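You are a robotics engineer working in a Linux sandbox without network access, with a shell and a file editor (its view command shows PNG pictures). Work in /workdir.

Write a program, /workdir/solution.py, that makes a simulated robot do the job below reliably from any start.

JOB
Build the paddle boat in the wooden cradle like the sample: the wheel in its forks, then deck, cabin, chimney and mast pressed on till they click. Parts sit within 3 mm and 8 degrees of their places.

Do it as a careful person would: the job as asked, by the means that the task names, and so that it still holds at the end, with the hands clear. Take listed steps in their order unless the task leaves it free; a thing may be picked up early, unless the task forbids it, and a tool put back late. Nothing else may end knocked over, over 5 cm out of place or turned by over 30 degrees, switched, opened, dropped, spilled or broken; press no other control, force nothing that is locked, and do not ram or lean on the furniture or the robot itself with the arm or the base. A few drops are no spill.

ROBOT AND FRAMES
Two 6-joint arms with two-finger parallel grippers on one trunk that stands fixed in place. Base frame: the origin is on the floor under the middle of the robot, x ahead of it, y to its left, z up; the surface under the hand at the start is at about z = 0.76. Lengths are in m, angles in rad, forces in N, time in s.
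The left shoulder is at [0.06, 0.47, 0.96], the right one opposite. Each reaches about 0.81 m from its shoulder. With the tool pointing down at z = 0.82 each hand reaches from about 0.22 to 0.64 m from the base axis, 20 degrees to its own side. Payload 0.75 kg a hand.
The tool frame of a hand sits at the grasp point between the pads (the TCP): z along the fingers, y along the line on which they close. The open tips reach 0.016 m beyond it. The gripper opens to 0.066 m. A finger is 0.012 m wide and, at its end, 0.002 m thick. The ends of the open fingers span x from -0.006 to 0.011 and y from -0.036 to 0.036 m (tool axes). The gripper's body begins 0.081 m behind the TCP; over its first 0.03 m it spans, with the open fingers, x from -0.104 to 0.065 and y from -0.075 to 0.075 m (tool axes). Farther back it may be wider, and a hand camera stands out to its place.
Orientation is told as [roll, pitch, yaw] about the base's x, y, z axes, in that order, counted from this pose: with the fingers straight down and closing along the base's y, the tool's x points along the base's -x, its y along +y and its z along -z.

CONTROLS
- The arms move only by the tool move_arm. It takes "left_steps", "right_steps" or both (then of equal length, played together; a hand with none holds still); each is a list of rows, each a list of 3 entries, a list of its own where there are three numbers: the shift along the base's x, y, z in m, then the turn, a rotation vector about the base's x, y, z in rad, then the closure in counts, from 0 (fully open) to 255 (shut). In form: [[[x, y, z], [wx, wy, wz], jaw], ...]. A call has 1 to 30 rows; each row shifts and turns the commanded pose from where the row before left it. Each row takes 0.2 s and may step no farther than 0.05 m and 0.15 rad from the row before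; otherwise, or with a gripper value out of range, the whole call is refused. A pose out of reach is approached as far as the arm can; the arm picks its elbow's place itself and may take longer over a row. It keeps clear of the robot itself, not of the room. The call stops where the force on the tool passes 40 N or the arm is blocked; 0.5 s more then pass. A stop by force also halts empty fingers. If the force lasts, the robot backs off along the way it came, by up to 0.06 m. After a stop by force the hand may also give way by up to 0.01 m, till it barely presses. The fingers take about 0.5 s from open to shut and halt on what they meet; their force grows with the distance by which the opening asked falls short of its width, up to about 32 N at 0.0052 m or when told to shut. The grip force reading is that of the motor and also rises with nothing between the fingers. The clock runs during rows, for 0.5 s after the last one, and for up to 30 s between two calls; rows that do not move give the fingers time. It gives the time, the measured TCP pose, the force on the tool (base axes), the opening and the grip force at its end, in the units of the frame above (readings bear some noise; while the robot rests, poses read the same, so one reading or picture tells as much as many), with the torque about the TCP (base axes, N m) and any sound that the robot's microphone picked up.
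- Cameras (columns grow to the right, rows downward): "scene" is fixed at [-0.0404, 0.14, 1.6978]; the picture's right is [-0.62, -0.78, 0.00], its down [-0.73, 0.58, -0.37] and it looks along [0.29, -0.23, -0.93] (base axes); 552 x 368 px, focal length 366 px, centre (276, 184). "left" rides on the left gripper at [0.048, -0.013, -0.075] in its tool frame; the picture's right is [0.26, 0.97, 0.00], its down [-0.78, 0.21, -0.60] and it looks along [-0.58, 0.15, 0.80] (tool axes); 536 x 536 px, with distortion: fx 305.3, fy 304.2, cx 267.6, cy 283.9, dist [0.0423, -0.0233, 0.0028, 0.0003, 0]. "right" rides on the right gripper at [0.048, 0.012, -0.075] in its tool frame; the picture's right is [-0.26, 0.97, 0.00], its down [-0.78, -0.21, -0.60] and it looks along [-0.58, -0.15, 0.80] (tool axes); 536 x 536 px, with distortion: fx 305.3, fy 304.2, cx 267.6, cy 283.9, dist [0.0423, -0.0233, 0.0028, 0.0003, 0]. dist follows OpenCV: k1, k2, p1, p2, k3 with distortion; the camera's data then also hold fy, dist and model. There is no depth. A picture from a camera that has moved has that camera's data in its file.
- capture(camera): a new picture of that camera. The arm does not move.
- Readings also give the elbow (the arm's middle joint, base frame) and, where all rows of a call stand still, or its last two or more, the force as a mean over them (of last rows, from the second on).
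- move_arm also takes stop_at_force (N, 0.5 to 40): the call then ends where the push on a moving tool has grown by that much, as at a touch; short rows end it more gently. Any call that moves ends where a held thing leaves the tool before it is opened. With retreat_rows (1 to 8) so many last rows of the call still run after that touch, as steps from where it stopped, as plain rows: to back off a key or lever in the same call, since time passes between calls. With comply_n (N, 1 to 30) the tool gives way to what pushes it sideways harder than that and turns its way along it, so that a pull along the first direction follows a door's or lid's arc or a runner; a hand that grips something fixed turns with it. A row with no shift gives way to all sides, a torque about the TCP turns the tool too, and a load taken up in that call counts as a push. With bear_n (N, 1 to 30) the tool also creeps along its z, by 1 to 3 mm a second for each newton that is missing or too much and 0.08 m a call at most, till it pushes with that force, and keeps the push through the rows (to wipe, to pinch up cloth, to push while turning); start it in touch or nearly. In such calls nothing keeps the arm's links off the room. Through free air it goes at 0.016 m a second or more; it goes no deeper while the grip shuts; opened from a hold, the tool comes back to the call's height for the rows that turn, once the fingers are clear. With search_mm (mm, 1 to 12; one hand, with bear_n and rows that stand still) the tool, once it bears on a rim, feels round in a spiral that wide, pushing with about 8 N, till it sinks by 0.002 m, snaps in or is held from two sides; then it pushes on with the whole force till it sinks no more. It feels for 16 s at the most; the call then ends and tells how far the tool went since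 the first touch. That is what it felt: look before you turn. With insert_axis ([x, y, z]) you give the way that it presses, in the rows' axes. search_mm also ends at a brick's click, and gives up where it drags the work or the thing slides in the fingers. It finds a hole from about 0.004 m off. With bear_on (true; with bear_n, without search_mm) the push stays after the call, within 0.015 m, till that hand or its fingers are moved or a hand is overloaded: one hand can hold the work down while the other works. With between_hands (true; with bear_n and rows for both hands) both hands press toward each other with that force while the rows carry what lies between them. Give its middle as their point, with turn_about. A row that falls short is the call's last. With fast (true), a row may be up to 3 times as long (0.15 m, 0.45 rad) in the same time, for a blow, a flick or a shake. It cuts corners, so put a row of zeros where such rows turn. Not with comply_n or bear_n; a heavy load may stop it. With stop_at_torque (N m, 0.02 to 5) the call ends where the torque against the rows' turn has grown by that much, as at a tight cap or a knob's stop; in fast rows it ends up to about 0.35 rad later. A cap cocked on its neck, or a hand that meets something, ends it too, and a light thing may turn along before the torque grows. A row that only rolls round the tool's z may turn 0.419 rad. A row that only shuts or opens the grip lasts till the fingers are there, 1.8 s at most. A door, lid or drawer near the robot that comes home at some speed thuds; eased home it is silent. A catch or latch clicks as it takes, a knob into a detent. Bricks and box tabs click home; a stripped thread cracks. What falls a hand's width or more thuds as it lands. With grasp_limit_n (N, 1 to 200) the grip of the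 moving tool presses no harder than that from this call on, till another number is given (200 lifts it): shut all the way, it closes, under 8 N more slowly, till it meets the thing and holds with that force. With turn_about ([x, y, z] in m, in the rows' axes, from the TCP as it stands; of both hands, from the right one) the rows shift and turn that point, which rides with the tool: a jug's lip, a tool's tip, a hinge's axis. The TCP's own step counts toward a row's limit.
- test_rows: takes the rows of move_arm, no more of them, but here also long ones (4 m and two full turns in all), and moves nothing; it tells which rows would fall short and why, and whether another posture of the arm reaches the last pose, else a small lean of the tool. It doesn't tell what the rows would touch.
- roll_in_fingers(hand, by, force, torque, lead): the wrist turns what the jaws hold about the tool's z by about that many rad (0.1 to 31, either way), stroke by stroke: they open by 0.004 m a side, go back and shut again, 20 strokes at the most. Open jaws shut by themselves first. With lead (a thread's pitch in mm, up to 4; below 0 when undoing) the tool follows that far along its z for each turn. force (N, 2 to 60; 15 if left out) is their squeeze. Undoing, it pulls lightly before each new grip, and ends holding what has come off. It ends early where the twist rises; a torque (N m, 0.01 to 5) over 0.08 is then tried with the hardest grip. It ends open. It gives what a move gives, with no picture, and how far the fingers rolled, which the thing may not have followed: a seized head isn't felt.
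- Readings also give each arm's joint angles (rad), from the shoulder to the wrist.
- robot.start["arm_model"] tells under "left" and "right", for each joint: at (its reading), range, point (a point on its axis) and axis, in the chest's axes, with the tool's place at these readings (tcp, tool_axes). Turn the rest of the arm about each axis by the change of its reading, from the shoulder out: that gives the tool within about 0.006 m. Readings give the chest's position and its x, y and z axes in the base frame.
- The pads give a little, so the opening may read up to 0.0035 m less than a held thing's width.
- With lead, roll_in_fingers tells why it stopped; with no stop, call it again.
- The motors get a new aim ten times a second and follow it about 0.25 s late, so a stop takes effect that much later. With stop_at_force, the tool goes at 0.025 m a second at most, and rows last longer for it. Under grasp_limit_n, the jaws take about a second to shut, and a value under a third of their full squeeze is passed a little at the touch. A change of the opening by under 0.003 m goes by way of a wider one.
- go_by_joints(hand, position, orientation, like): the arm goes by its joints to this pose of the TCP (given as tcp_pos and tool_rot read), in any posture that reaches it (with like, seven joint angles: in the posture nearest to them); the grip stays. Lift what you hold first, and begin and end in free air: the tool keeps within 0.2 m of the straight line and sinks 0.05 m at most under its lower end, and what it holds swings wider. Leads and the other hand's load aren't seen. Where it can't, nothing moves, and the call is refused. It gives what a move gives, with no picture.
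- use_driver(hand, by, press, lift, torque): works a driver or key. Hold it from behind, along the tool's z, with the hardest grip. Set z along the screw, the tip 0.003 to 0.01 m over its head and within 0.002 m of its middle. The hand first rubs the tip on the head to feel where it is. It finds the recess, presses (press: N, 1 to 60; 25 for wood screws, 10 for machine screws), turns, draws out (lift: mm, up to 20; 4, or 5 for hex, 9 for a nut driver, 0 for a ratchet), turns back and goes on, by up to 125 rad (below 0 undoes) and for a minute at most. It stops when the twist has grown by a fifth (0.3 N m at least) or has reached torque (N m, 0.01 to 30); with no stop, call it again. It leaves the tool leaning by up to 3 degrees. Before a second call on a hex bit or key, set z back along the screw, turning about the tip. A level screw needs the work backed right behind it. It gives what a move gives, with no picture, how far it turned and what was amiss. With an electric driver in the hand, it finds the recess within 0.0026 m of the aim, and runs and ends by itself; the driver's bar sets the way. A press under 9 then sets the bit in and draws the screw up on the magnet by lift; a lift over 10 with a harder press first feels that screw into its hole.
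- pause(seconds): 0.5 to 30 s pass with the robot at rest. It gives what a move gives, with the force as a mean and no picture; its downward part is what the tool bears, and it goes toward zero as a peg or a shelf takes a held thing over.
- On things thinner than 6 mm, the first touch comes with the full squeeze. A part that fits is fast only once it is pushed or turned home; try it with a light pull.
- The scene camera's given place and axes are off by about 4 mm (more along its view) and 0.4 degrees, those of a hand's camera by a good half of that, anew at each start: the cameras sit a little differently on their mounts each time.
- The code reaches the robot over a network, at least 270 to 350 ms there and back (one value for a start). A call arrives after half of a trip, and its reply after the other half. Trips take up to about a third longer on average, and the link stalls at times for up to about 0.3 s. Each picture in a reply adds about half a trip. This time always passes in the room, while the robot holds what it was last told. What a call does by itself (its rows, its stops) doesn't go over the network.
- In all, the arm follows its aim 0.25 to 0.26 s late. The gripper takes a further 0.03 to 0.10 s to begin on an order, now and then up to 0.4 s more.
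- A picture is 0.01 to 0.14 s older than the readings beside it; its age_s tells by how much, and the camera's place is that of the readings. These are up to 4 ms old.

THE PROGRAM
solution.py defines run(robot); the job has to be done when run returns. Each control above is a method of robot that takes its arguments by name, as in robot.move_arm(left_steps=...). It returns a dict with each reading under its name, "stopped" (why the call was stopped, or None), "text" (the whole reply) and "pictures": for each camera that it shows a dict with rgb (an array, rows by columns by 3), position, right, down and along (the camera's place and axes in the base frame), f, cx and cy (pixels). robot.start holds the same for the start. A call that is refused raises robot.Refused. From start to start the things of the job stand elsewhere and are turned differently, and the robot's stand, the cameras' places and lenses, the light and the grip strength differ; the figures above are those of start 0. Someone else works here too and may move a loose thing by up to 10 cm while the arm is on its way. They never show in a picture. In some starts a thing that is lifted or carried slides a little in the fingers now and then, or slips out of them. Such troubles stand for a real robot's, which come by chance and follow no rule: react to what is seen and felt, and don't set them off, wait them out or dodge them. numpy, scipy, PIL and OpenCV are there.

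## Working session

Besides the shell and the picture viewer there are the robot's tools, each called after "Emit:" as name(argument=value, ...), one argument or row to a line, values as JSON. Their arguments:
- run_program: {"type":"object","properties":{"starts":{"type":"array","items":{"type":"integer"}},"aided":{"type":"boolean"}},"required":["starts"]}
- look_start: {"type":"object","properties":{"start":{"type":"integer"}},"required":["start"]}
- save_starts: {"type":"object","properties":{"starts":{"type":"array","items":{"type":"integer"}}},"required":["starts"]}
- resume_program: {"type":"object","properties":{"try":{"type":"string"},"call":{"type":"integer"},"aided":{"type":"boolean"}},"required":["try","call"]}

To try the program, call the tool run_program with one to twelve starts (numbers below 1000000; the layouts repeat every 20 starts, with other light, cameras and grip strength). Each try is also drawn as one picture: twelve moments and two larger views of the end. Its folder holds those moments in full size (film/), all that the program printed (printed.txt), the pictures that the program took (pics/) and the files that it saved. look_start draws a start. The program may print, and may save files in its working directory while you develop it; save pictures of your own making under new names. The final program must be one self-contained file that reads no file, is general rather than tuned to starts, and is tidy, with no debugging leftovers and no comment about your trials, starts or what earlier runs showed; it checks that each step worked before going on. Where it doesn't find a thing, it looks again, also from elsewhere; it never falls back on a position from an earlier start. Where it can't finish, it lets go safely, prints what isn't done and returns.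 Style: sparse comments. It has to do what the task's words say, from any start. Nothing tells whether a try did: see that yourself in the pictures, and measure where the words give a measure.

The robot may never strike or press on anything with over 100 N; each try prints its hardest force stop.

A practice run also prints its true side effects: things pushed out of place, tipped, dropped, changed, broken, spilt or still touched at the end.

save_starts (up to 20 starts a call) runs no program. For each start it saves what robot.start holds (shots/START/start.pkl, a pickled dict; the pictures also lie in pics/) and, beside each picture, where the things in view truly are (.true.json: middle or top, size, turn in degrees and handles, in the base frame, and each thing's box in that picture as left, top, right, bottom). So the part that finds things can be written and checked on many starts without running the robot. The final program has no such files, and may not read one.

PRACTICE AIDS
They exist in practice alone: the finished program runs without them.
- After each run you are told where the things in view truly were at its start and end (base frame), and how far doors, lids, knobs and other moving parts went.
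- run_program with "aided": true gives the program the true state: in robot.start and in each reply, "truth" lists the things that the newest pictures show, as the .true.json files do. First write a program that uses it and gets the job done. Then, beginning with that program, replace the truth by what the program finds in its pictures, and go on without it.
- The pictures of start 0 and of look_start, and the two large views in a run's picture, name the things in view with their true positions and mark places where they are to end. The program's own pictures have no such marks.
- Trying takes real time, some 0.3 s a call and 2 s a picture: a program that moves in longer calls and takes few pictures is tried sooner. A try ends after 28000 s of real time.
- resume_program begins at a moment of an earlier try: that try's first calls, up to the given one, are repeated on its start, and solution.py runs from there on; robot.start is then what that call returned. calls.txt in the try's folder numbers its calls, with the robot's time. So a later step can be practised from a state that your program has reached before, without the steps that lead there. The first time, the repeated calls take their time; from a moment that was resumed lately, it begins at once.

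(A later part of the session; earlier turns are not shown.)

Emit:
run_program(
  starts=[6301,6309,6310,6311,6312,6313,6314,6315,6317,6319],
)

```text
start 6301: the program ran to its end; ended at 1228 s after 510 calls; force stops 0; side effects: none; picture: runs/059_start6301/film.png
truly, at the start (base frame, m): red hull middle [0.393, 0.327, 0.774], turned -9.0 degrees; green paddle wheel middle [0.471, 0.204, 0.779], turned -105.0 degrees; yellow deck middle [0.415, -0.221, 0.766], turned 169.0 degrees; blue cabin middle [0.471, -0.088, 0.778], turned -14.0 degrees; orange chimney middle [0.582, -0.024, 0.782], turned -106.0 degrees; purple mast middle [0.438, 0.009, 0.774], turned -126.0 degrees; glued sample boat middle [0.552, 0.126, 0.817], turned -90.0 degrees; marker pen middle [0.605, 0.15, 0.769], turned -78.0 degrees; kitchen scale tare button middle [0.569, -0.205, 0.779], slid to -0.0 (shut 0.0, open 0.002); kitchen scale middle [0.655, -0.15, 0.769], turned -90.0 degrees
truly, at the end (base frame, m): red hull middle [0.426, 0.064, 0.784], turned -90.0 degrees; green paddle wheel middle [0.426, 0.127, 0.791], turned -90.0 degrees; yellow deck middle [0.426, 0.064, 0.798], turned -90.0 degrees; blue cabin middle [0.426, 0.053, 0.816], turned 90.0 degrees; orange chimney middle [0.426, 0.089, 0.82], turned 146.0 degrees; purple mast middle [0.426, 0.025, 0.831], turned 89.0 degrees; kitchen scale tare button middle [0.569, -0.205, 0.779], slid to -0.0 (shut 0.0, open 0.002); glued sample boat middle [0.552, 0.126, 0.817], turned -90.0 degrees
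truly, parts that move: kitchen scale tare button slides from 0 (shut) to 2 (open) mm: -0 at the start, -0 to -0 on the way, -0 at the end; sealer timer turns from -120 (shut) to 120 (open) degrees: -51.4 at the start, -51.4 to -51.4 on the way, -51.4 at the end; sealer arm turns from -20 (shut) to 0 (open) degrees: -20 at the start, -20 to -20 on the way, -20 at the end
(injected) something keeps the fingers from the hull
(injected) something keeps the fingers from the hull
(injected) something keeps the fingers from the hull
(injected) something keeps the fingers from the hull
(injected) something keeps the fingers from the hull
(injected) something keeps the fingers from the chimney
The boat is built.
calls 510 pictures 165 real 1313 cpu 246

start 6309: the program ran to its end; ended at 932 s after 386 calls; force stops 0; side effects: none; picture: runs/059_start6309/film.png
truly, at the start (base frame, m): red hull middle [0.374, 0.258, 0.774], turned 154.0 degrees; green paddle wheel middle [0.353, 0.109, 0.779], turned -86.0 degrees; yellow deck middle [0.265, -0.251, 0.766], turned -90.0 degrees; blue cabin middle [0.391, -0.205, 0.778], turned 46.0 degrees; orange chimney middle [0.342, -0.154, 0.769], turned -140.0 degrees; purple mast middle [0.322, -0.081, 0.774], turned 162.0 degrees; glued sample boat middle [0.452, 0.026, 0.817], turned -90.0 degrees; marker pen middle [0.505, 0.05, 0.769], turned -78.0 degrees; olive towel middle [0.645, 0.149, 0.781]; kitchen scale tare button middle [0.469, -0.305, 0.779], slid to -0.0 (shut 0.0, open 0.002); kitchen scale middle [0.555, -0.25, 0.769], turned -90.0 degrees
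truly, at the end (base frame, m): red hull middle [0.325, -0.035, 0.784], turned -90.0 degrees; green paddle wheel middle [0.326, 0.028, 0.791], turned -90.0 degrees; yellow deck middle [0.325, -0.035, 0.798], turned -91.0 degrees; blue cabin middle [0.325, -0.046, 0.816], turned 89.0 degrees; orange chimney middle [0.326, -0.01, 0.82], turned 39.0 degrees; purple mast middle [0.325, -0.074, 0.831], turned 90.0 degrees; kitchen scale tare button middle [0.469, -0.305, 0.779], slid to -0.0 (shut 0.0, open 0.002); kitchen scale middle [0.555, -0.25, 0.769], turned -90.0 degrees
truly, parts that move: kitchen scale tare button slides from 0 (shut) to 2 (open) mm: -0 at the start, -0 to -0 on the way, -0 at the end; sealer timer turns from -120 (shut) to 120 (open) degrees: -51.4 at the start, -51.4 to -51.4 on the way, -51.4 at the end; sealer arm turns from -20 (shut) to 0 (open) degrees: -20 at the start, -20 to -20 on the way, -20 at the end
(injected) the cabin is not in the fingers as it was
the cabin is nowhere to be seen
The boat is built.
calls 386 pictures 132 real 1041 cpu 185

start 6310: the program ran to its end; ended at 1335 s after 536 calls; force stops 0; side effects: none; picture: runs/059_start6310/film.png
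truly, at the start (base frame, m): red hull middle [0.347, 0.352, 0.774], turned -133.0 degrees; green paddle wheel middle [0.375, 0.205, 0.779], turned -100.0 degrees; yellow deck middle [0.355, -0.089, 0.766], turned 0.0 degrees; blue cabin middle [0.277, -0.023, 0.778], turned 84.0 degrees; orange chimney middle [0.312, 0.053, 0.782], turned 77.0 degrees; purple mast middle [0.44, 0.128, 0.765], turned -45.0 degrees; glued sample boat middle [0.502, 0.126, 0.817], turned -90.0 degrees; kitchen scale tare button middle [0.519, -0.205, 0.779], slid to -0.0 (shut 0.0, open 0.002); marker pen middle [0.555, 0.15, 0.769], turned -78.0 degrees; kitchen scale middle [0.605, -0.15, 0.769], turned -90.0 degrees; sealer timer middle [0.727, -0.067, 0.79], turned to -51.4 degrees (shut -120.0, open 120.0)
truly, at the end (base frame, m): red hull middle [0.375, 0.065, 0.784], turned -91.0 degrees; green paddle wheel middle [0.377, 0.128, 0.791], turned -90.0 degrees; yellow deck middle [0.375, 0.065, 0.798], turned -91.0 degrees; blue cabin middle [0.375, 0.054, 0.816], turned 89.0 degrees; orange chimney middle [0.375, 0.09, 0.82], turned -123.0 degrees; purple mast middle [0.374, 0.026, 0.831], turned 90.0 degrees; kitchen scale tare button middle [0.519, -0.205, 0.779], slid to -0.0 (shut 0.0, open 0.002); glued sample boat middle [0.502, 0.126, 0.817], turned -90.0 degrees; marker pen middle [0.555, 0.15, 0.769], turned -78.0 degrees
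truly, parts that move: kitchen scale tare button slides from 0 (shut) to 2 (open) mm: -0 at the start, -0 to -0 on the way, -0 at the end; sealer timer turns from -120 (shut) to 120 (open) degrees: -51.4 at the start, -51.4 to -51.4 on the way, -51.4 at the end; tool cupboard door turns from 0 (shut) to 108 (open) degrees: 0 at the start, 0 to 0 on the way, 0 at the end; top stock drawer slides from 0 (shut) to 475 (open) mm: 0 at the start, 0 to 0 on the way, 0 at the end; second stock drawer slides from 0 (shut) to 475 (open) mm: 0 at the start, 0 to 0 on the way, 0 at the end; sealer arm turns from -20 (shut) to 0 (open) degrees: -20 at the start, -20 to -20 on the way, -20 at the end
(injected) something keeps the fingers from the mast
(injected) the cabin is not in the fingers as it was
(injected) the cabin is not in the fingers as it was
(injected) the cabin is not in the fingers as it was
(injected) the cabin is not in the fingers as it was
(injected) something keeps the fingers from the chimney
(injected) something keeps the fingers from the chimney
(injected) something keeps the fingers from the chimney
The boat is built.
calls 536 pictures 166 real 1474 cpu 267

start 6311: the program ran to its end; ended at 1311 s after 530 calls; force stops 0; side effects: none; picture: runs/059_start6311/film.png
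truly, at the start (base frame, m): red hull middle [0.497, 0.341, 0.774], turned -173.0 degrees; green paddle wheel middle [0.407, 0.257, 0.779], turned -95.0 degrees; yellow deck middle [0.302, -0.107, 0.766], turned -92.0 degrees; blue cabin middle [0.535, 0.039, 0.778], turned -61.0 degrees; orange chimney middle [0.306, 0.057, 0.782], turned -28.0 degrees; purple mast middle [0.316, 0.142, 0.768], turned -69.0 degrees; kitchen scale tare button middle [0.519, -0.155, 0.779], slid to -0.0 (shut 0.0, open 0.002); glued sample boat middle [0.502, 0.176, 0.817], turned -90.0 degrees; kitchen scale middle [0.605, -0.1, 0.769], turned -90.0 degrees; marker pen middle [0.555, 0.2, 0.769], turned -78.0 degrees; olive towel middle [0.695, 0.3, 0.781]; sealer timer middle [0.727, -0.016, 0.79], turned to -51.4 degrees (shut -120.0, open 120.0)
truly, at the end (base frame, m): red hull middle [0.375, 0.115, 0.784], turned -90.0 degrees; green paddle wheel middle [0.374, 0.179, 0.791], turned -90.0 degrees; yellow deck middle [0.375, 0.115, 0.798], turned -90.0 degrees; blue cabin middle [0.375, 0.105, 0.816], turned -90.0 degrees; orange chimney middle [0.375, 0.141, 0.82], turned -80.0 degrees; purple mast middle [0.375, 0.077, 0.831], turned 91.0 degrees; glued sample boat middle [0.503, 0.176, 0.817], turned -91.0 degrees; marker pen middle [0.555, 0.2, 0.769], turned -78.0 degrees; kitchen scale tare button middle [0.519, -0.155, 0.779], slid to -0.0 (shut 0.0, open 0.002)
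truly, parts that move: kitchen scale tare button slides from 0 (shut) to 2 (open) mm: -0 at the start, -0 to -0 on the way, -0 at the end; sealer timer turns from -120 (shut) to 120 (open) degrees: -51.4 at the start, -51.4 to -51.4 on the way, -51.4 at the end; tool cupboard door turns from 0 (shut) to 108 (open) degrees: 0 at the start, 0 to 0 on the way, 0 at the end; sealer arm turns from -20 (shut) to 0 (open) degrees: -20 at the start, -20 to -20 on the way, -20 at the end
(injected) something keeps the fingers from the mast
(injected) something keeps the fingers from the deck
the deck is nowhere to be seen
(injected) the deck is not in the fingers as it was
the arm was stopped: stopped in row 10 (left hand): the held thing left the tool; the commanded pose is now the measured one
(injected) something keeps the fingers from the deck
The boat is built.
calls 530 pictures 170 real 1367 cpu 240

start 6312: the program ran to its end; ended at 895 s after 383 calls; force stops 0; side effects: none; picture: runs/059_start6312/film.png
truly, at the start (base frame, m): red hull middle [0.366, 0.369, 0.774], turned 59.0 degrees; green paddle wheel middle [0.418, 0.155, 0.779], turned -100.0 degrees; yellow deck middle [0.323, -0.216, 0.766], turned -95.0 degrees; blue cabin middle [0.419, -0.281, 0.778], turned -9.0 degrees; orange chimney middle [0.401, -0.119, 0.782], turned 38.0 degrees; purple mast middle [0.283, -0.044, 0.764], turned -166.0 degrees; glued sample boat middle [0.502, 0.076, 0.817], turned -90.0 degrees; marker pen middle [0.555, 0.1, 0.769], turned -78.0 degrees; kitchen scale tare button middle [0.519, -0.255, 0.779], slid to -0.0 (shut 0.0, open 0.002); kitchen scale middle [0.605, -0.2, 0.769], turned -90.0 degrees; olive towel middle [0.695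, 0.199, 0.781]; sealer timer middle [0.727, -0.117, 0.79], turned to -51.4 degrees (shut -120.0, open 120.0)
truly, at the end (base frame, m): red hull middle [0.375, 0.014, 0.784], turned -89.0 degrees; green paddle wheel middle [0.375, 0.078, 0.791], turned -89.0 degrees; yellow deck middle [0.375, 0.014, 0.798], turned -89.0 degrees; blue cabin middle [0.375, 0.004, 0.816], turned 91.0 degrees; orange chimney middle [0.375, 0.04, 0.82], turned 44.0 degrees; purple mast middle [0.376, -0.024, 0.831], turned 91.0 degrees; kitchen scale tare button middle [0.519, -0.255, 0.779], slid to -0.0 (shut 0.0, open 0.002); kitchen scale middle [0.605, -0.2, 0.769], turned -90.0 degrees; glued sample boat middle [0.502, 0.076, 0.817], turned -90.0 degrees
truly, parts that move: kitchen scale tare button slides from 0 (shut) to 2 (open) mm: -0 at the start, -0 to -0 on the way, -0 at the end; sealer timer turns from -120 (shut) to 120 (open) degrees: -51.4 at the start, -51.4 to -51.4 on the way, -51.4 at the end; sealer arm turns from -20 (shut) to 0 (open) degrees: -20 at the start, -20 to -20 on the way, -20 at the end
(injected) something keeps the fingers from the hull
(injected) the hull is not in the fingers as it was
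(injected) something keeps the fingers from the hull
The boat is built.
calls 383 pictures 130 real 958 cpu 141

start 6313: the program ran to its end; ended at 1105 s after 472 calls; force stops 0; side effects: none; picture: runs/059_start6313/film.png
truly, at the start (base frame, m): red hull middle [0.338, 0.244, 0.774], turned -85.0 degrees; green paddle wheel middle [0.43, 0.16, 0.779], turned -90.0 degrees; yellow deck middle [0.305, -0.195, 0.766], turned -83.0 degrees; blue cabin middle [0.475, -0.062, 0.778], turned 124.0 degrees; orange chimney middle [0.287, -0.022, 0.782], turned -126.0 degrees; purple mast middle [0.413, -0.182, 0.764], turned -33.0 degrees; kitchen scale tare button middle [0.519, -0.255, 0.779], slid to -0.0 (shut 0.0, open 0.002); glued sample boat middle [0.502, 0.076, 0.817], turned -90.0 degrees; kitchen scale middle [0.605, -0.2, 0.769], turned -90.0 degrees; marker pen middle [0.555, 0.1, 0.769], turned -78.0 degrees
truly, at the end (base frame, m): red hull middle [0.375, 0.014, 0.784], turned -90.0 degrees; green paddle wheel middle [0.376, 0.077, 0.791], turned 90.0 degrees; yellow deck middle [0.375, 0.014, 0.798], turned -90.0 degrees; blue cabin middle [0.375, 0.003, 0.816], turned 89.0 degrees; orange chimney middle [0.375, 0.039, 0.82], turned -157.0 degrees; purple mast middle [0.375, -0.025, 0.831], turned 88.0 degrees; kitchen scale tare button middle [0.519, -0.255, 0.779], slid to -0.0 (shut 0.0, open 0.002); kitchen scale middle [0.605, -0.2, 0.769], turned -90.0 degrees; glued sample boat middle [0.502, 0.076, 0.817], turned -90.0 degrees
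truly, parts that move: kitchen scale tare button slides from 0 (shut) to 2 (open) mm: -0 at the start, -0 to -0 on the way, -0 at the end; sealer timer turns from -120 (shut) to 120 (open) degrees: -51.4 at the start, -51.4 to -51.4 on the way, -51.4 at the end; sealer arm turns from -20 (shut) to 0 (open) degrees: -20 at the start, -20 to -20 on the way, -20 at the end; tool cupboard door turns from 0 (shut) to 108 (open) degrees: 0 at the start, 0 to 0 on the way, 0 at the end
(injected) something keeps the fingers from the wheel
(injected) something keeps the fingers from the wheel
(injected) something keeps the fingers from the wheel
(injected) something keeps the fingers from the wheel
(injected) something keeps the fingers from the wheel
(injected) something keeps the fingers from the wheel
(injected) something keeps the fingers from the mast
(injected) something keeps the fingers from the mast
The boat is built.
calls 472 pictures 157 real 1123 cpu 185

start 6314: the program ran to its end; ended at 1394 s after 575 calls; force stops 0; side effects: none; picture: runs/059_start6314/film.png
truly, at the start (base frame, m): red hull middle [0.401, 0.403, 0.774], turned -90.0 degrees; green paddle wheel middle [0.48, 0.31, 0.779], turned -90.0 degrees; yellow deck middle [0.36, -0.044, 0.766], turned -101.0 degrees; blue cabin middle [0.356, 0.154, 0.778], turned 154.0 degrees; orange chimney middle [0.505, 0.099, 0.782], turned 58.0 degrees; purple mast middle [0.373, 0.059, 0.772], turned 99.0 degrees; kitchen scale tare button middle [0.569, -0.105, 0.779], slid to -0.0 (shut 0.0, open 0.002); glued sample boat middle [0.552, 0.226, 0.817], turned -90.0 degrees; marker pen middle [0.605, 0.25, 0.769], turned -78.0 degrees; kitchen scale middle [0.655, -0.05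, 0.769], turned -90.0 degrees; olive towel middle [0.745, 0.35, 0.781]
truly, at the end (base frame, m): red hull middle [0.424, 0.165, 0.784], turned -90.0 degrees; green paddle wheel middle [0.424, 0.228, 0.791], turned 90.0 degrees; yellow deck middle [0.424, 0.165, 0.798], turned -90.0 degrees; blue cabin middle [0.424, 0.155, 0.816], turned -90.0 degrees; orange chimney middle [0.424, 0.191, 0.82], turned 22.0 degrees; purple mast middle [0.424, 0.127, 0.831], turned 91.0 degrees; glued sample boat middle [0.552, 0.226, 0.817], turned -90.0 degrees; marker pen middle [0.605, 0.25, 0.769], turned -78.0 degrees
truly, parts that move: kitchen scale tare button slides from 0 (shut) to 2 (open) mm: -0 at the start, -0 to -0 on the way, -0 at the end; sealer timer turns from -120 (shut) to 120 (open) degrees: -51.4 at the start, -51.4 to -51.4 on the way, -51.4 at the end; tool cupboard door turns from 0 (shut) to 108 (open) degrees: 0 at the start, 0 to 0 on the way, 0 at the end; top stock drawer slides from 0 (shut) to 475 (open) mm: 0 at the start, 0 to 0 on the way, 0 at the end; sealer arm turns from -20 (shut) to 0 (open) degrees: -20 at the start, -20 to -20 on the way, -20 at the end
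(injected) something keeps the fingers from the wheel
(injected) something keeps the fingers from the wheel
(injected) the wheel is not in the fingers as it was
(injected) the wheel is not in the fingers as it was
(injected) the wheel is not in the fingers as it was
(injected) something keeps the fingers from the wheel
(injected) the deck is not in the fingers as it was
(injected) the deck is not in the fingers as it was
(injected) the cabin is not in the fingers as it was
The boat is built.
calls 575 pictures 179 real 1428 cpu 250

start 6315: the program ran to its end; ended at 1674 s after 649 calls; force stops 0; side effects: none; picture: runs/059_start6315/film.png
truly, at the start (base frame, m): red hull middle [0.296, 0.309, 0.774], turned -42.0 degrees; green paddle wheel middle [0.361, 0.159, 0.779], turned -89.0 degrees; yellow deck middle [0.265, -0.215, 0.766], turned -84.0 degrees; blue cabin middle [0.346, -0.129, 0.778], turned 84.0 degrees; orange chimney middle [0.39, 0.045, 0.782], turned 16.0 degrees; purple mast middle [0.275, -0.031, 0.768], turned -27.0 degrees; glued sample boat middle [0.452, 0.076, 0.817], turned -90.0 degrees; marker pen middle [0.505, 0.1, 0.769], turned -78.0 degrees; kitchen scale tare button middle [0.469, -0.255, 0.779], slid to -0.0 (shut 0.0, open 0.002); olive towel middle [0.645, 0.199, 0.781]; kitchen scale middle [0.555, -0.2, 0.769], turned -90.0 degrees
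truly, at the end (base frame, m): red hull middle [0.325, 0.013, 0.784], turned -90.0 degrees; green paddle wheel middle [0.325, 0.077, 0.791], turned -90.0 degrees; yellow deck middle [0.325, 0.013, 0.798], turned -90.0 degrees; blue cabin middle [0.325, 0.003, 0.816], turned 90.0 degrees; orange chimney middle [0.325, 0.039, 0.82], turned -64.0 degrees; purple mast middle [0.325, -0.025, 0.831], turned 90.0 degrees; kitchen scale tare button middle [0.469, -0.255, 0.779], slid to -0.0 (shut 0.0, open 0.002); kitchen scale middle [0.555, -0.2, 0.769], turned -90.0 degrees; glued sample boat middle [0.461, 0.085, 0.817], turned -87.0 degrees; marker pen middle [0.505, 0.1, 0.769], turned -78.0 degrees
truly, parts that move: kitchen scale tare button slides from 0 (shut) to 2 (open) mm: -0 at the start, -0 to -0 on the way, -0 at the end; sealer timer turns from -120 (shut) to 120 (open) degrees: -51.4 at the start, -51.4 to -51.4 on the way, -51.4 at the end; tool cupboard door turns from 0 (shut) to 108 (open) degrees: 0 at the start, 0 to 0 on the way, 0 at the end; sealer arm turns from -20 (shut) to 0 (open) degrees: -20 at the start, -20 to -20 on the way, -20 at the end
(injected) something keeps the fingers from the chimney
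(injected) something keeps the fingers from the chimney
(injected) something keeps the fingers from the chimney
(injected) something keeps the fingers from the chimney
(injected) something keeps the fingers from the chimney
the chimney is not in the fingers as it was
The boat is built.
calls 649 pictures 216 real 1792 cpu 376

start 6317: the program ran to its end; ended at 1151 s after 468 calls; force stops 0; side effects: none; picture: runs/059_start6317/film.png
truly, at the start (base frame, m): red hull middle [0.445, 0.337, 0.774], turned -69.0 degrees; green paddle wheel middle [0.454, 0.194, 0.779], turned -92.0 degrees; yellow deck middle [0.375, -0.151, 0.766], turned 97.0 degrees; blue cabin middle [0.498, -0.127, 0.778], turned -54.0 degrees; orange chimney middle [0.431, 0.107, 0.792], turned 50.0 degrees; purple mast middle [0.381, -0.034, 0.772], turned 80.0 degrees; glued sample boat middle [0.552, 0.126, 0.817], turned -90.0 degrees; kitchen scale tare button middle [0.569, -0.205, 0.779], slid to -0.0 (shut 0.0, open 0.002); marker pen middle [0.605, 0.15, 0.769], turned -78.0 degrees; kitchen scale middle [0.655, -0.15, 0.769], turned -90.0 degrees
truly, at the end (base frame, m): red hull middle [0.426, 0.064, 0.784], turned -90.0 degrees; green paddle wheel middle [0.425, 0.127, 0.791], turned -90.0 degrees; yellow deck middle [0.425, 0.064, 0.798], turned -89.0 degrees; blue cabin middle [0.426, 0.054, 0.816], turned -89.0 degrees; orange chimney middle [0.425, 0.09, 0.82], turned -12.0 degrees; purple mast middle [0.426, 0.026, 0.831], turned 90.0 degrees; kitchen scale tare button middle [0.569, -0.205, 0.779], slid to -0.0 (shut 0.0, open 0.002); glued sample boat middle [0.552, 0.126, 0.817], turned -90.0 degrees
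truly, parts that move: kitchen scale tare button slides from 0 (shut) to 2 (open) mm: -0 at the start, -0 to -0 on the way, -0 at the end; sealer timer turns from -120 (shut) to 120 (open) degrees: -51.4 at the start, -51.4 to -51.4 on the way, -51.4 at the end; sealer arm turns from -20 (shut) to 0 (open) degrees: -20 at the start, -20 to -20 on the way, -20 at the end
(injected) the deck is not in the fingers as it was
there is no room to put the deck down
(injected) the deck is not in the fingers as it was
(injected) the deck is not in the fingers as it was
(injected) something keeps the fingers from the chimney
(injected) something keeps the fingers from the mast
The boat is built.
calls 468 pictures 149 real 1228 cpu 209

start 6319: the program ran to its end; ended at 1250 s after 539 calls; force stops 0; side effects: none; picture: runs/059_start6319/film.png
truly, at the start (base frame, m): red hull middle [0.359, 0.337, 0.774], turned 94.0 degrees; green paddle wheel middle [0.443, 0.249, 0.779], turned -88.0 degrees; yellow deck middle [0.354, -0.098, 0.766], turned -101.0 degrees; blue cabin middle [0.501, -0.029, 0.778], turned 60.0 degrees; orange chimney middle [0.428, -0.069, 0.782], turned -148.0 degrees; purple mast middle [0.433, 0.097, 0.774], turned -67.0 degrees; glued sample boat middle [0.552, 0.176, 0.817], turned -90.0 degrees; kitchen scale tare button middle [0.569, -0.155, 0.779], slid to -0.0 (shut 0.0, open 0.002); marker pen middle [0.605, 0.2, 0.769], turned -78.0 degrees
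truly, at the end (base frame, m): red hull middle [0.424, 0.115, 0.784], turned -90.0 degrees; green paddle wheel middle [0.424, 0.179, 0.791], turned 90.0 degrees; yellow deck middle [0.424, 0.115, 0.798], turned -90.0 degrees; blue cabin middle [0.424, 0.105, 0.816], turned 90.0 degrees; orange chimney middle [0.424, 0.141, 0.82], turned -179.0 degrees; purple mast middle [0.424, 0.077, 0.831], turned 92.0 degrees; glued sample boat middle [0.552, 0.176, 0.817], turned -90.0 degrees; kitchen scale tare button middle [0.569, -0.155, 0.779], slid to -0.0 (shut 0.0, open 0.002); marker pen middle [0.605, 0.2, 0.769], turned -78.0 degrees
truly, parts that move: kitchen scale tare button slides from 0 (shut) to 2 (open) mm: -0 at the start, -0 to -0 on the way, -0 at the end; sealer timer turns from -120 (shut) to 120 (open) degrees: -51.4 at the start, -51.4 to -51.4 on the way, -51.4 at the end; sealer arm turns from -20 (shut) to 0 (open) degrees: -20 at the start, -20 to -20 on the way, -20 at the end
(injected) something keeps the fingers from the mast
(injected) something keeps the fingers from the hull
(injected) the hull is not in the fingers as it was
(injected) something keeps the fingers from the hull
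(injected) the hull is not in the fingers as it was
(injected) something keeps the fingers from the wheel
(injected) something keeps the fingers from the wheel
(injected) something keeps the fingers from the wheel
(injected) something keeps the fingers from the mast
The boat is built.
calls 539 pictures 170 real 1297 cpu 234
```

```bash
cd /workdir; awk '/chimney/{f=1} f' runs/059_start6315/dbg.txt | grep -v -E 'review|seat' | head -120
```

```text
[277/99] chimney left left True 0.3
[284/101]   at grip 0 [-0.2 -1.4  1.5 -0.1  0.3  0.3]
[284/101] ## inject miss chimney
[284/101] !! (injected) something keeps the fingers from the chimney
[294/105] chimney left left True 2.5
[301/107]   at grip 0 [ 0.8 -0.8  1.2 -0.2  0.   0.1]
[301/107] ## inject miss chimney
[301/107] !! (injected) something keeps the fingers from the chimney
[306/109] ## inject inspect chimney
[306/109]   seeking chimney
[308/110] ## inject inspect chimney
[317/114]   seeking chimney
[346/127] chimney left 3.4
[354/129]   at grip 1 [ 0.2  0.1  0.7  0.2  0.2 -0. ]
[354/129] ## inject miss chimney
[354/129] !! (injected) something keeps the fingers from the chimney
[384/140]   fingertips on chimney [ 0.8 -1.   4.9] 3.6
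[396/144] chimney left 6.8
[404/146]   at grip 1 [ 1.2 -2.8  5.2 -0.3 -0.3 -0.3]
[404/146] ## inject miss chimney
[404/146] !! (injected) something keeps the fingers from the chimney
[414/150] chimney left 6.9
[425/152]   at grip 2 [ 1.5 -1.6  4.3 -0.3 -0.3  0.1]
[425/152] ## inject miss chimney
[425/152] !! (injected) something keeps the fingers from the chimney
[435/156] chimney left 8.8
[445/158]   at grip 1 [-0.1 -2.5  5.2 -0.5  0.1 -0.2]
[448/159] !! the chimney is not in the fingers as it was
[479/170] chimney left right True 8.2
[486/172]   at grip 0 [ 0.1 -0.2  0.6  0.  -0.1 -0.3]
[493/175]   other hand sees [ 2.1 -1.   0.1  0.2  0.2  0. ] 0.9 114
[493/175]   depth 0.93 [-0.3 -0.6  0.7]
[495/176]   other hand sees [ 0.1 -0.  -0.1 -0.2 -0.7 -0.6] 0.91 113
[495/176]   depth 0.93 [-0. -0.  0.]
[496/176]   taker at [ 0.1  0.2  0.9 -0.1  0.3 -0.1]
[505/179]   watched [-1.1 -0.5  1.2  0.8  0.8 -0.3] 0.9
[505/179]   look 5.92
[515/181]   watched [-0.1 -0.   0.1 -0.   0.1 -0.1] 0.87
[515/181]   look 1.76
[520/183]   watched [ 0.  -0.4  0.1  0.7  0.2 -0.3] 0.96
[520/183]   look 2.67
[531/185]   watched [-0.2  0.3  0.  -0.5 -0.3  0.1] 0.93
[531/185]   look 1.91
[535/187]   watched [ 0.2 -0.3 -0.   0.4  0.4 -0.1] 0.98
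[535/187]   look 1.74
[542/187]   heard snap
[542/187]   down [-0.1  0.3  1. ] [-4.4, -7.9, 2.5] 4
[548/189]   chimney sits [ 0.2 -0.2  0.4  0.1  0.   0.3] 0.88 snaps 3 pops 0
[553/191] mast left right True 6.1
[562/193]   at grip 0 [-0.4 -0.   0.1  0.1  0.2 -0.1]
[565/194]   slid [-0.6  0.3 -0.5 10.2  1.5 -0.6] 0.94
[570/196]   other hand sees [-0.2 -0.8 -0.5  2.5 -3.2  3. ] 0.95 149
[570/196]   depth 0.79 [-0.2 -0.5  0.5]
[572/197]   other hand sees [ 0.2 -0.2 -0.3  0.1 -0.6 -0.9] 0.93 148
[572/197]   depth 0.79 [ 0.1  0.3 -0.2]
[573/197]   taker at [ 0.7  0.8  1.4  0.1  0.1 -0. ]
[583/200]   watched [-0.1 -0.1  3.4 -0.7  1.7 -5.1] 0.88
[583/200]   look 5.31
[595/202]   watched [ 0.1 -0.6  1.9  1.2 -0.1  4.2] 0.79
[595/202]   look 3.63
[607/204]   watched [ 0.1  0.  -0.   0.2  0.1  0.3] 0.8
[607/204]   look 1.14
[608/204]   down [-0.3 -0.1  3.9] [-6.5, -8.9, 6.2] 4
[609/204]   down [-1.2 -0.8  3.9] [-2.3, -2.8, 1.5] 8
[610/204]   down [-1.5 -1.1  3.9] [-0.2, 1.0, 4.9] 12
[611/204]   down [-1.9 -1.2  3.7] [3.9, 7.2, 10.6] 17
[612/204]   down [-2.  -1.3  3.6] [2.8, 3.7, 12.4] 23
[614/206]   watched [-0.8  0.6 -0.6 -1.1 -0.7 -0.8] 0.86
[614/206]   seen [-2.3 -0.6  4.4 -0.5  1.9  1.1]
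[622/208]   watched [-1.8 -0.4  0.5  0.5 -2.2 -0.8] 0.79
[622/208]   look 12.86
[626/210]   watched [ 0.2  0.2  0.1 -0.4  0.3  0.8] 0.85
[626/210]   look 1.53
[632/212]   watched [-0.2  0.   0.2 -0.1 -0.  -0. ] 0.8
[632/212]   look 1.36
[633/212]   down [0.7 0.  1. ] [-2.0, -1.9, 2.4] 4
[634/212]   down [ 0.1 -0.9  0.7] [-3.2, -5.2, -1.4] 8
[635/212]   down [ 0.  -1.1  0.2] [2.0, 5.6, 3.9] 12
[636/212]   heard snap
[636/212]   down [-0.5 -1.7 -0.8] [0.7, 2.5, 4.0] 17
[643/214]   mast sits [ 0.1  0.2 -0.   0.2 -0.2  0.5] 0.92 snaps 4 pops 0
[648/216]   flag -0.87 0.97
```

View /workdir/runs/059_start6315/film.png

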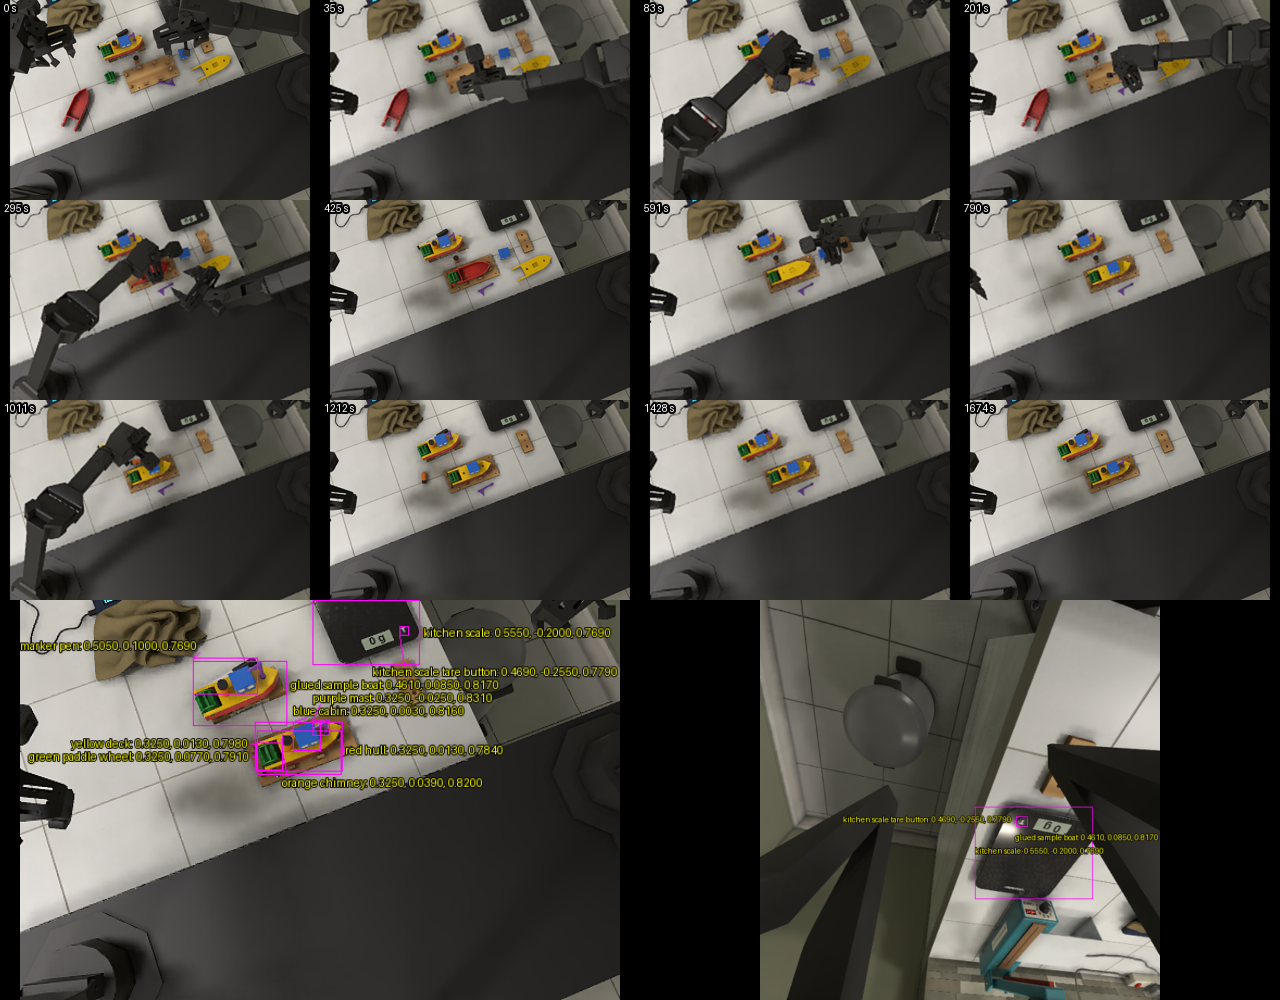

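```bash
cd /workdir && cat dev/final.sh && sh dev/final.sh && grep -c dbg solution.py; grep -c inject solution.py; awk 'length>120' solution.py | wc -l; wc -l solution.py; python -c "import ast;ast.parse(open('solution.py').read());print('ok')"
```

```text
cd /workdir; cat src/*.py | grep -vE '^\s*dbg2?\(' > solution.py; python -c "import solution"
0
0
0
2670 solution.py
ok
```

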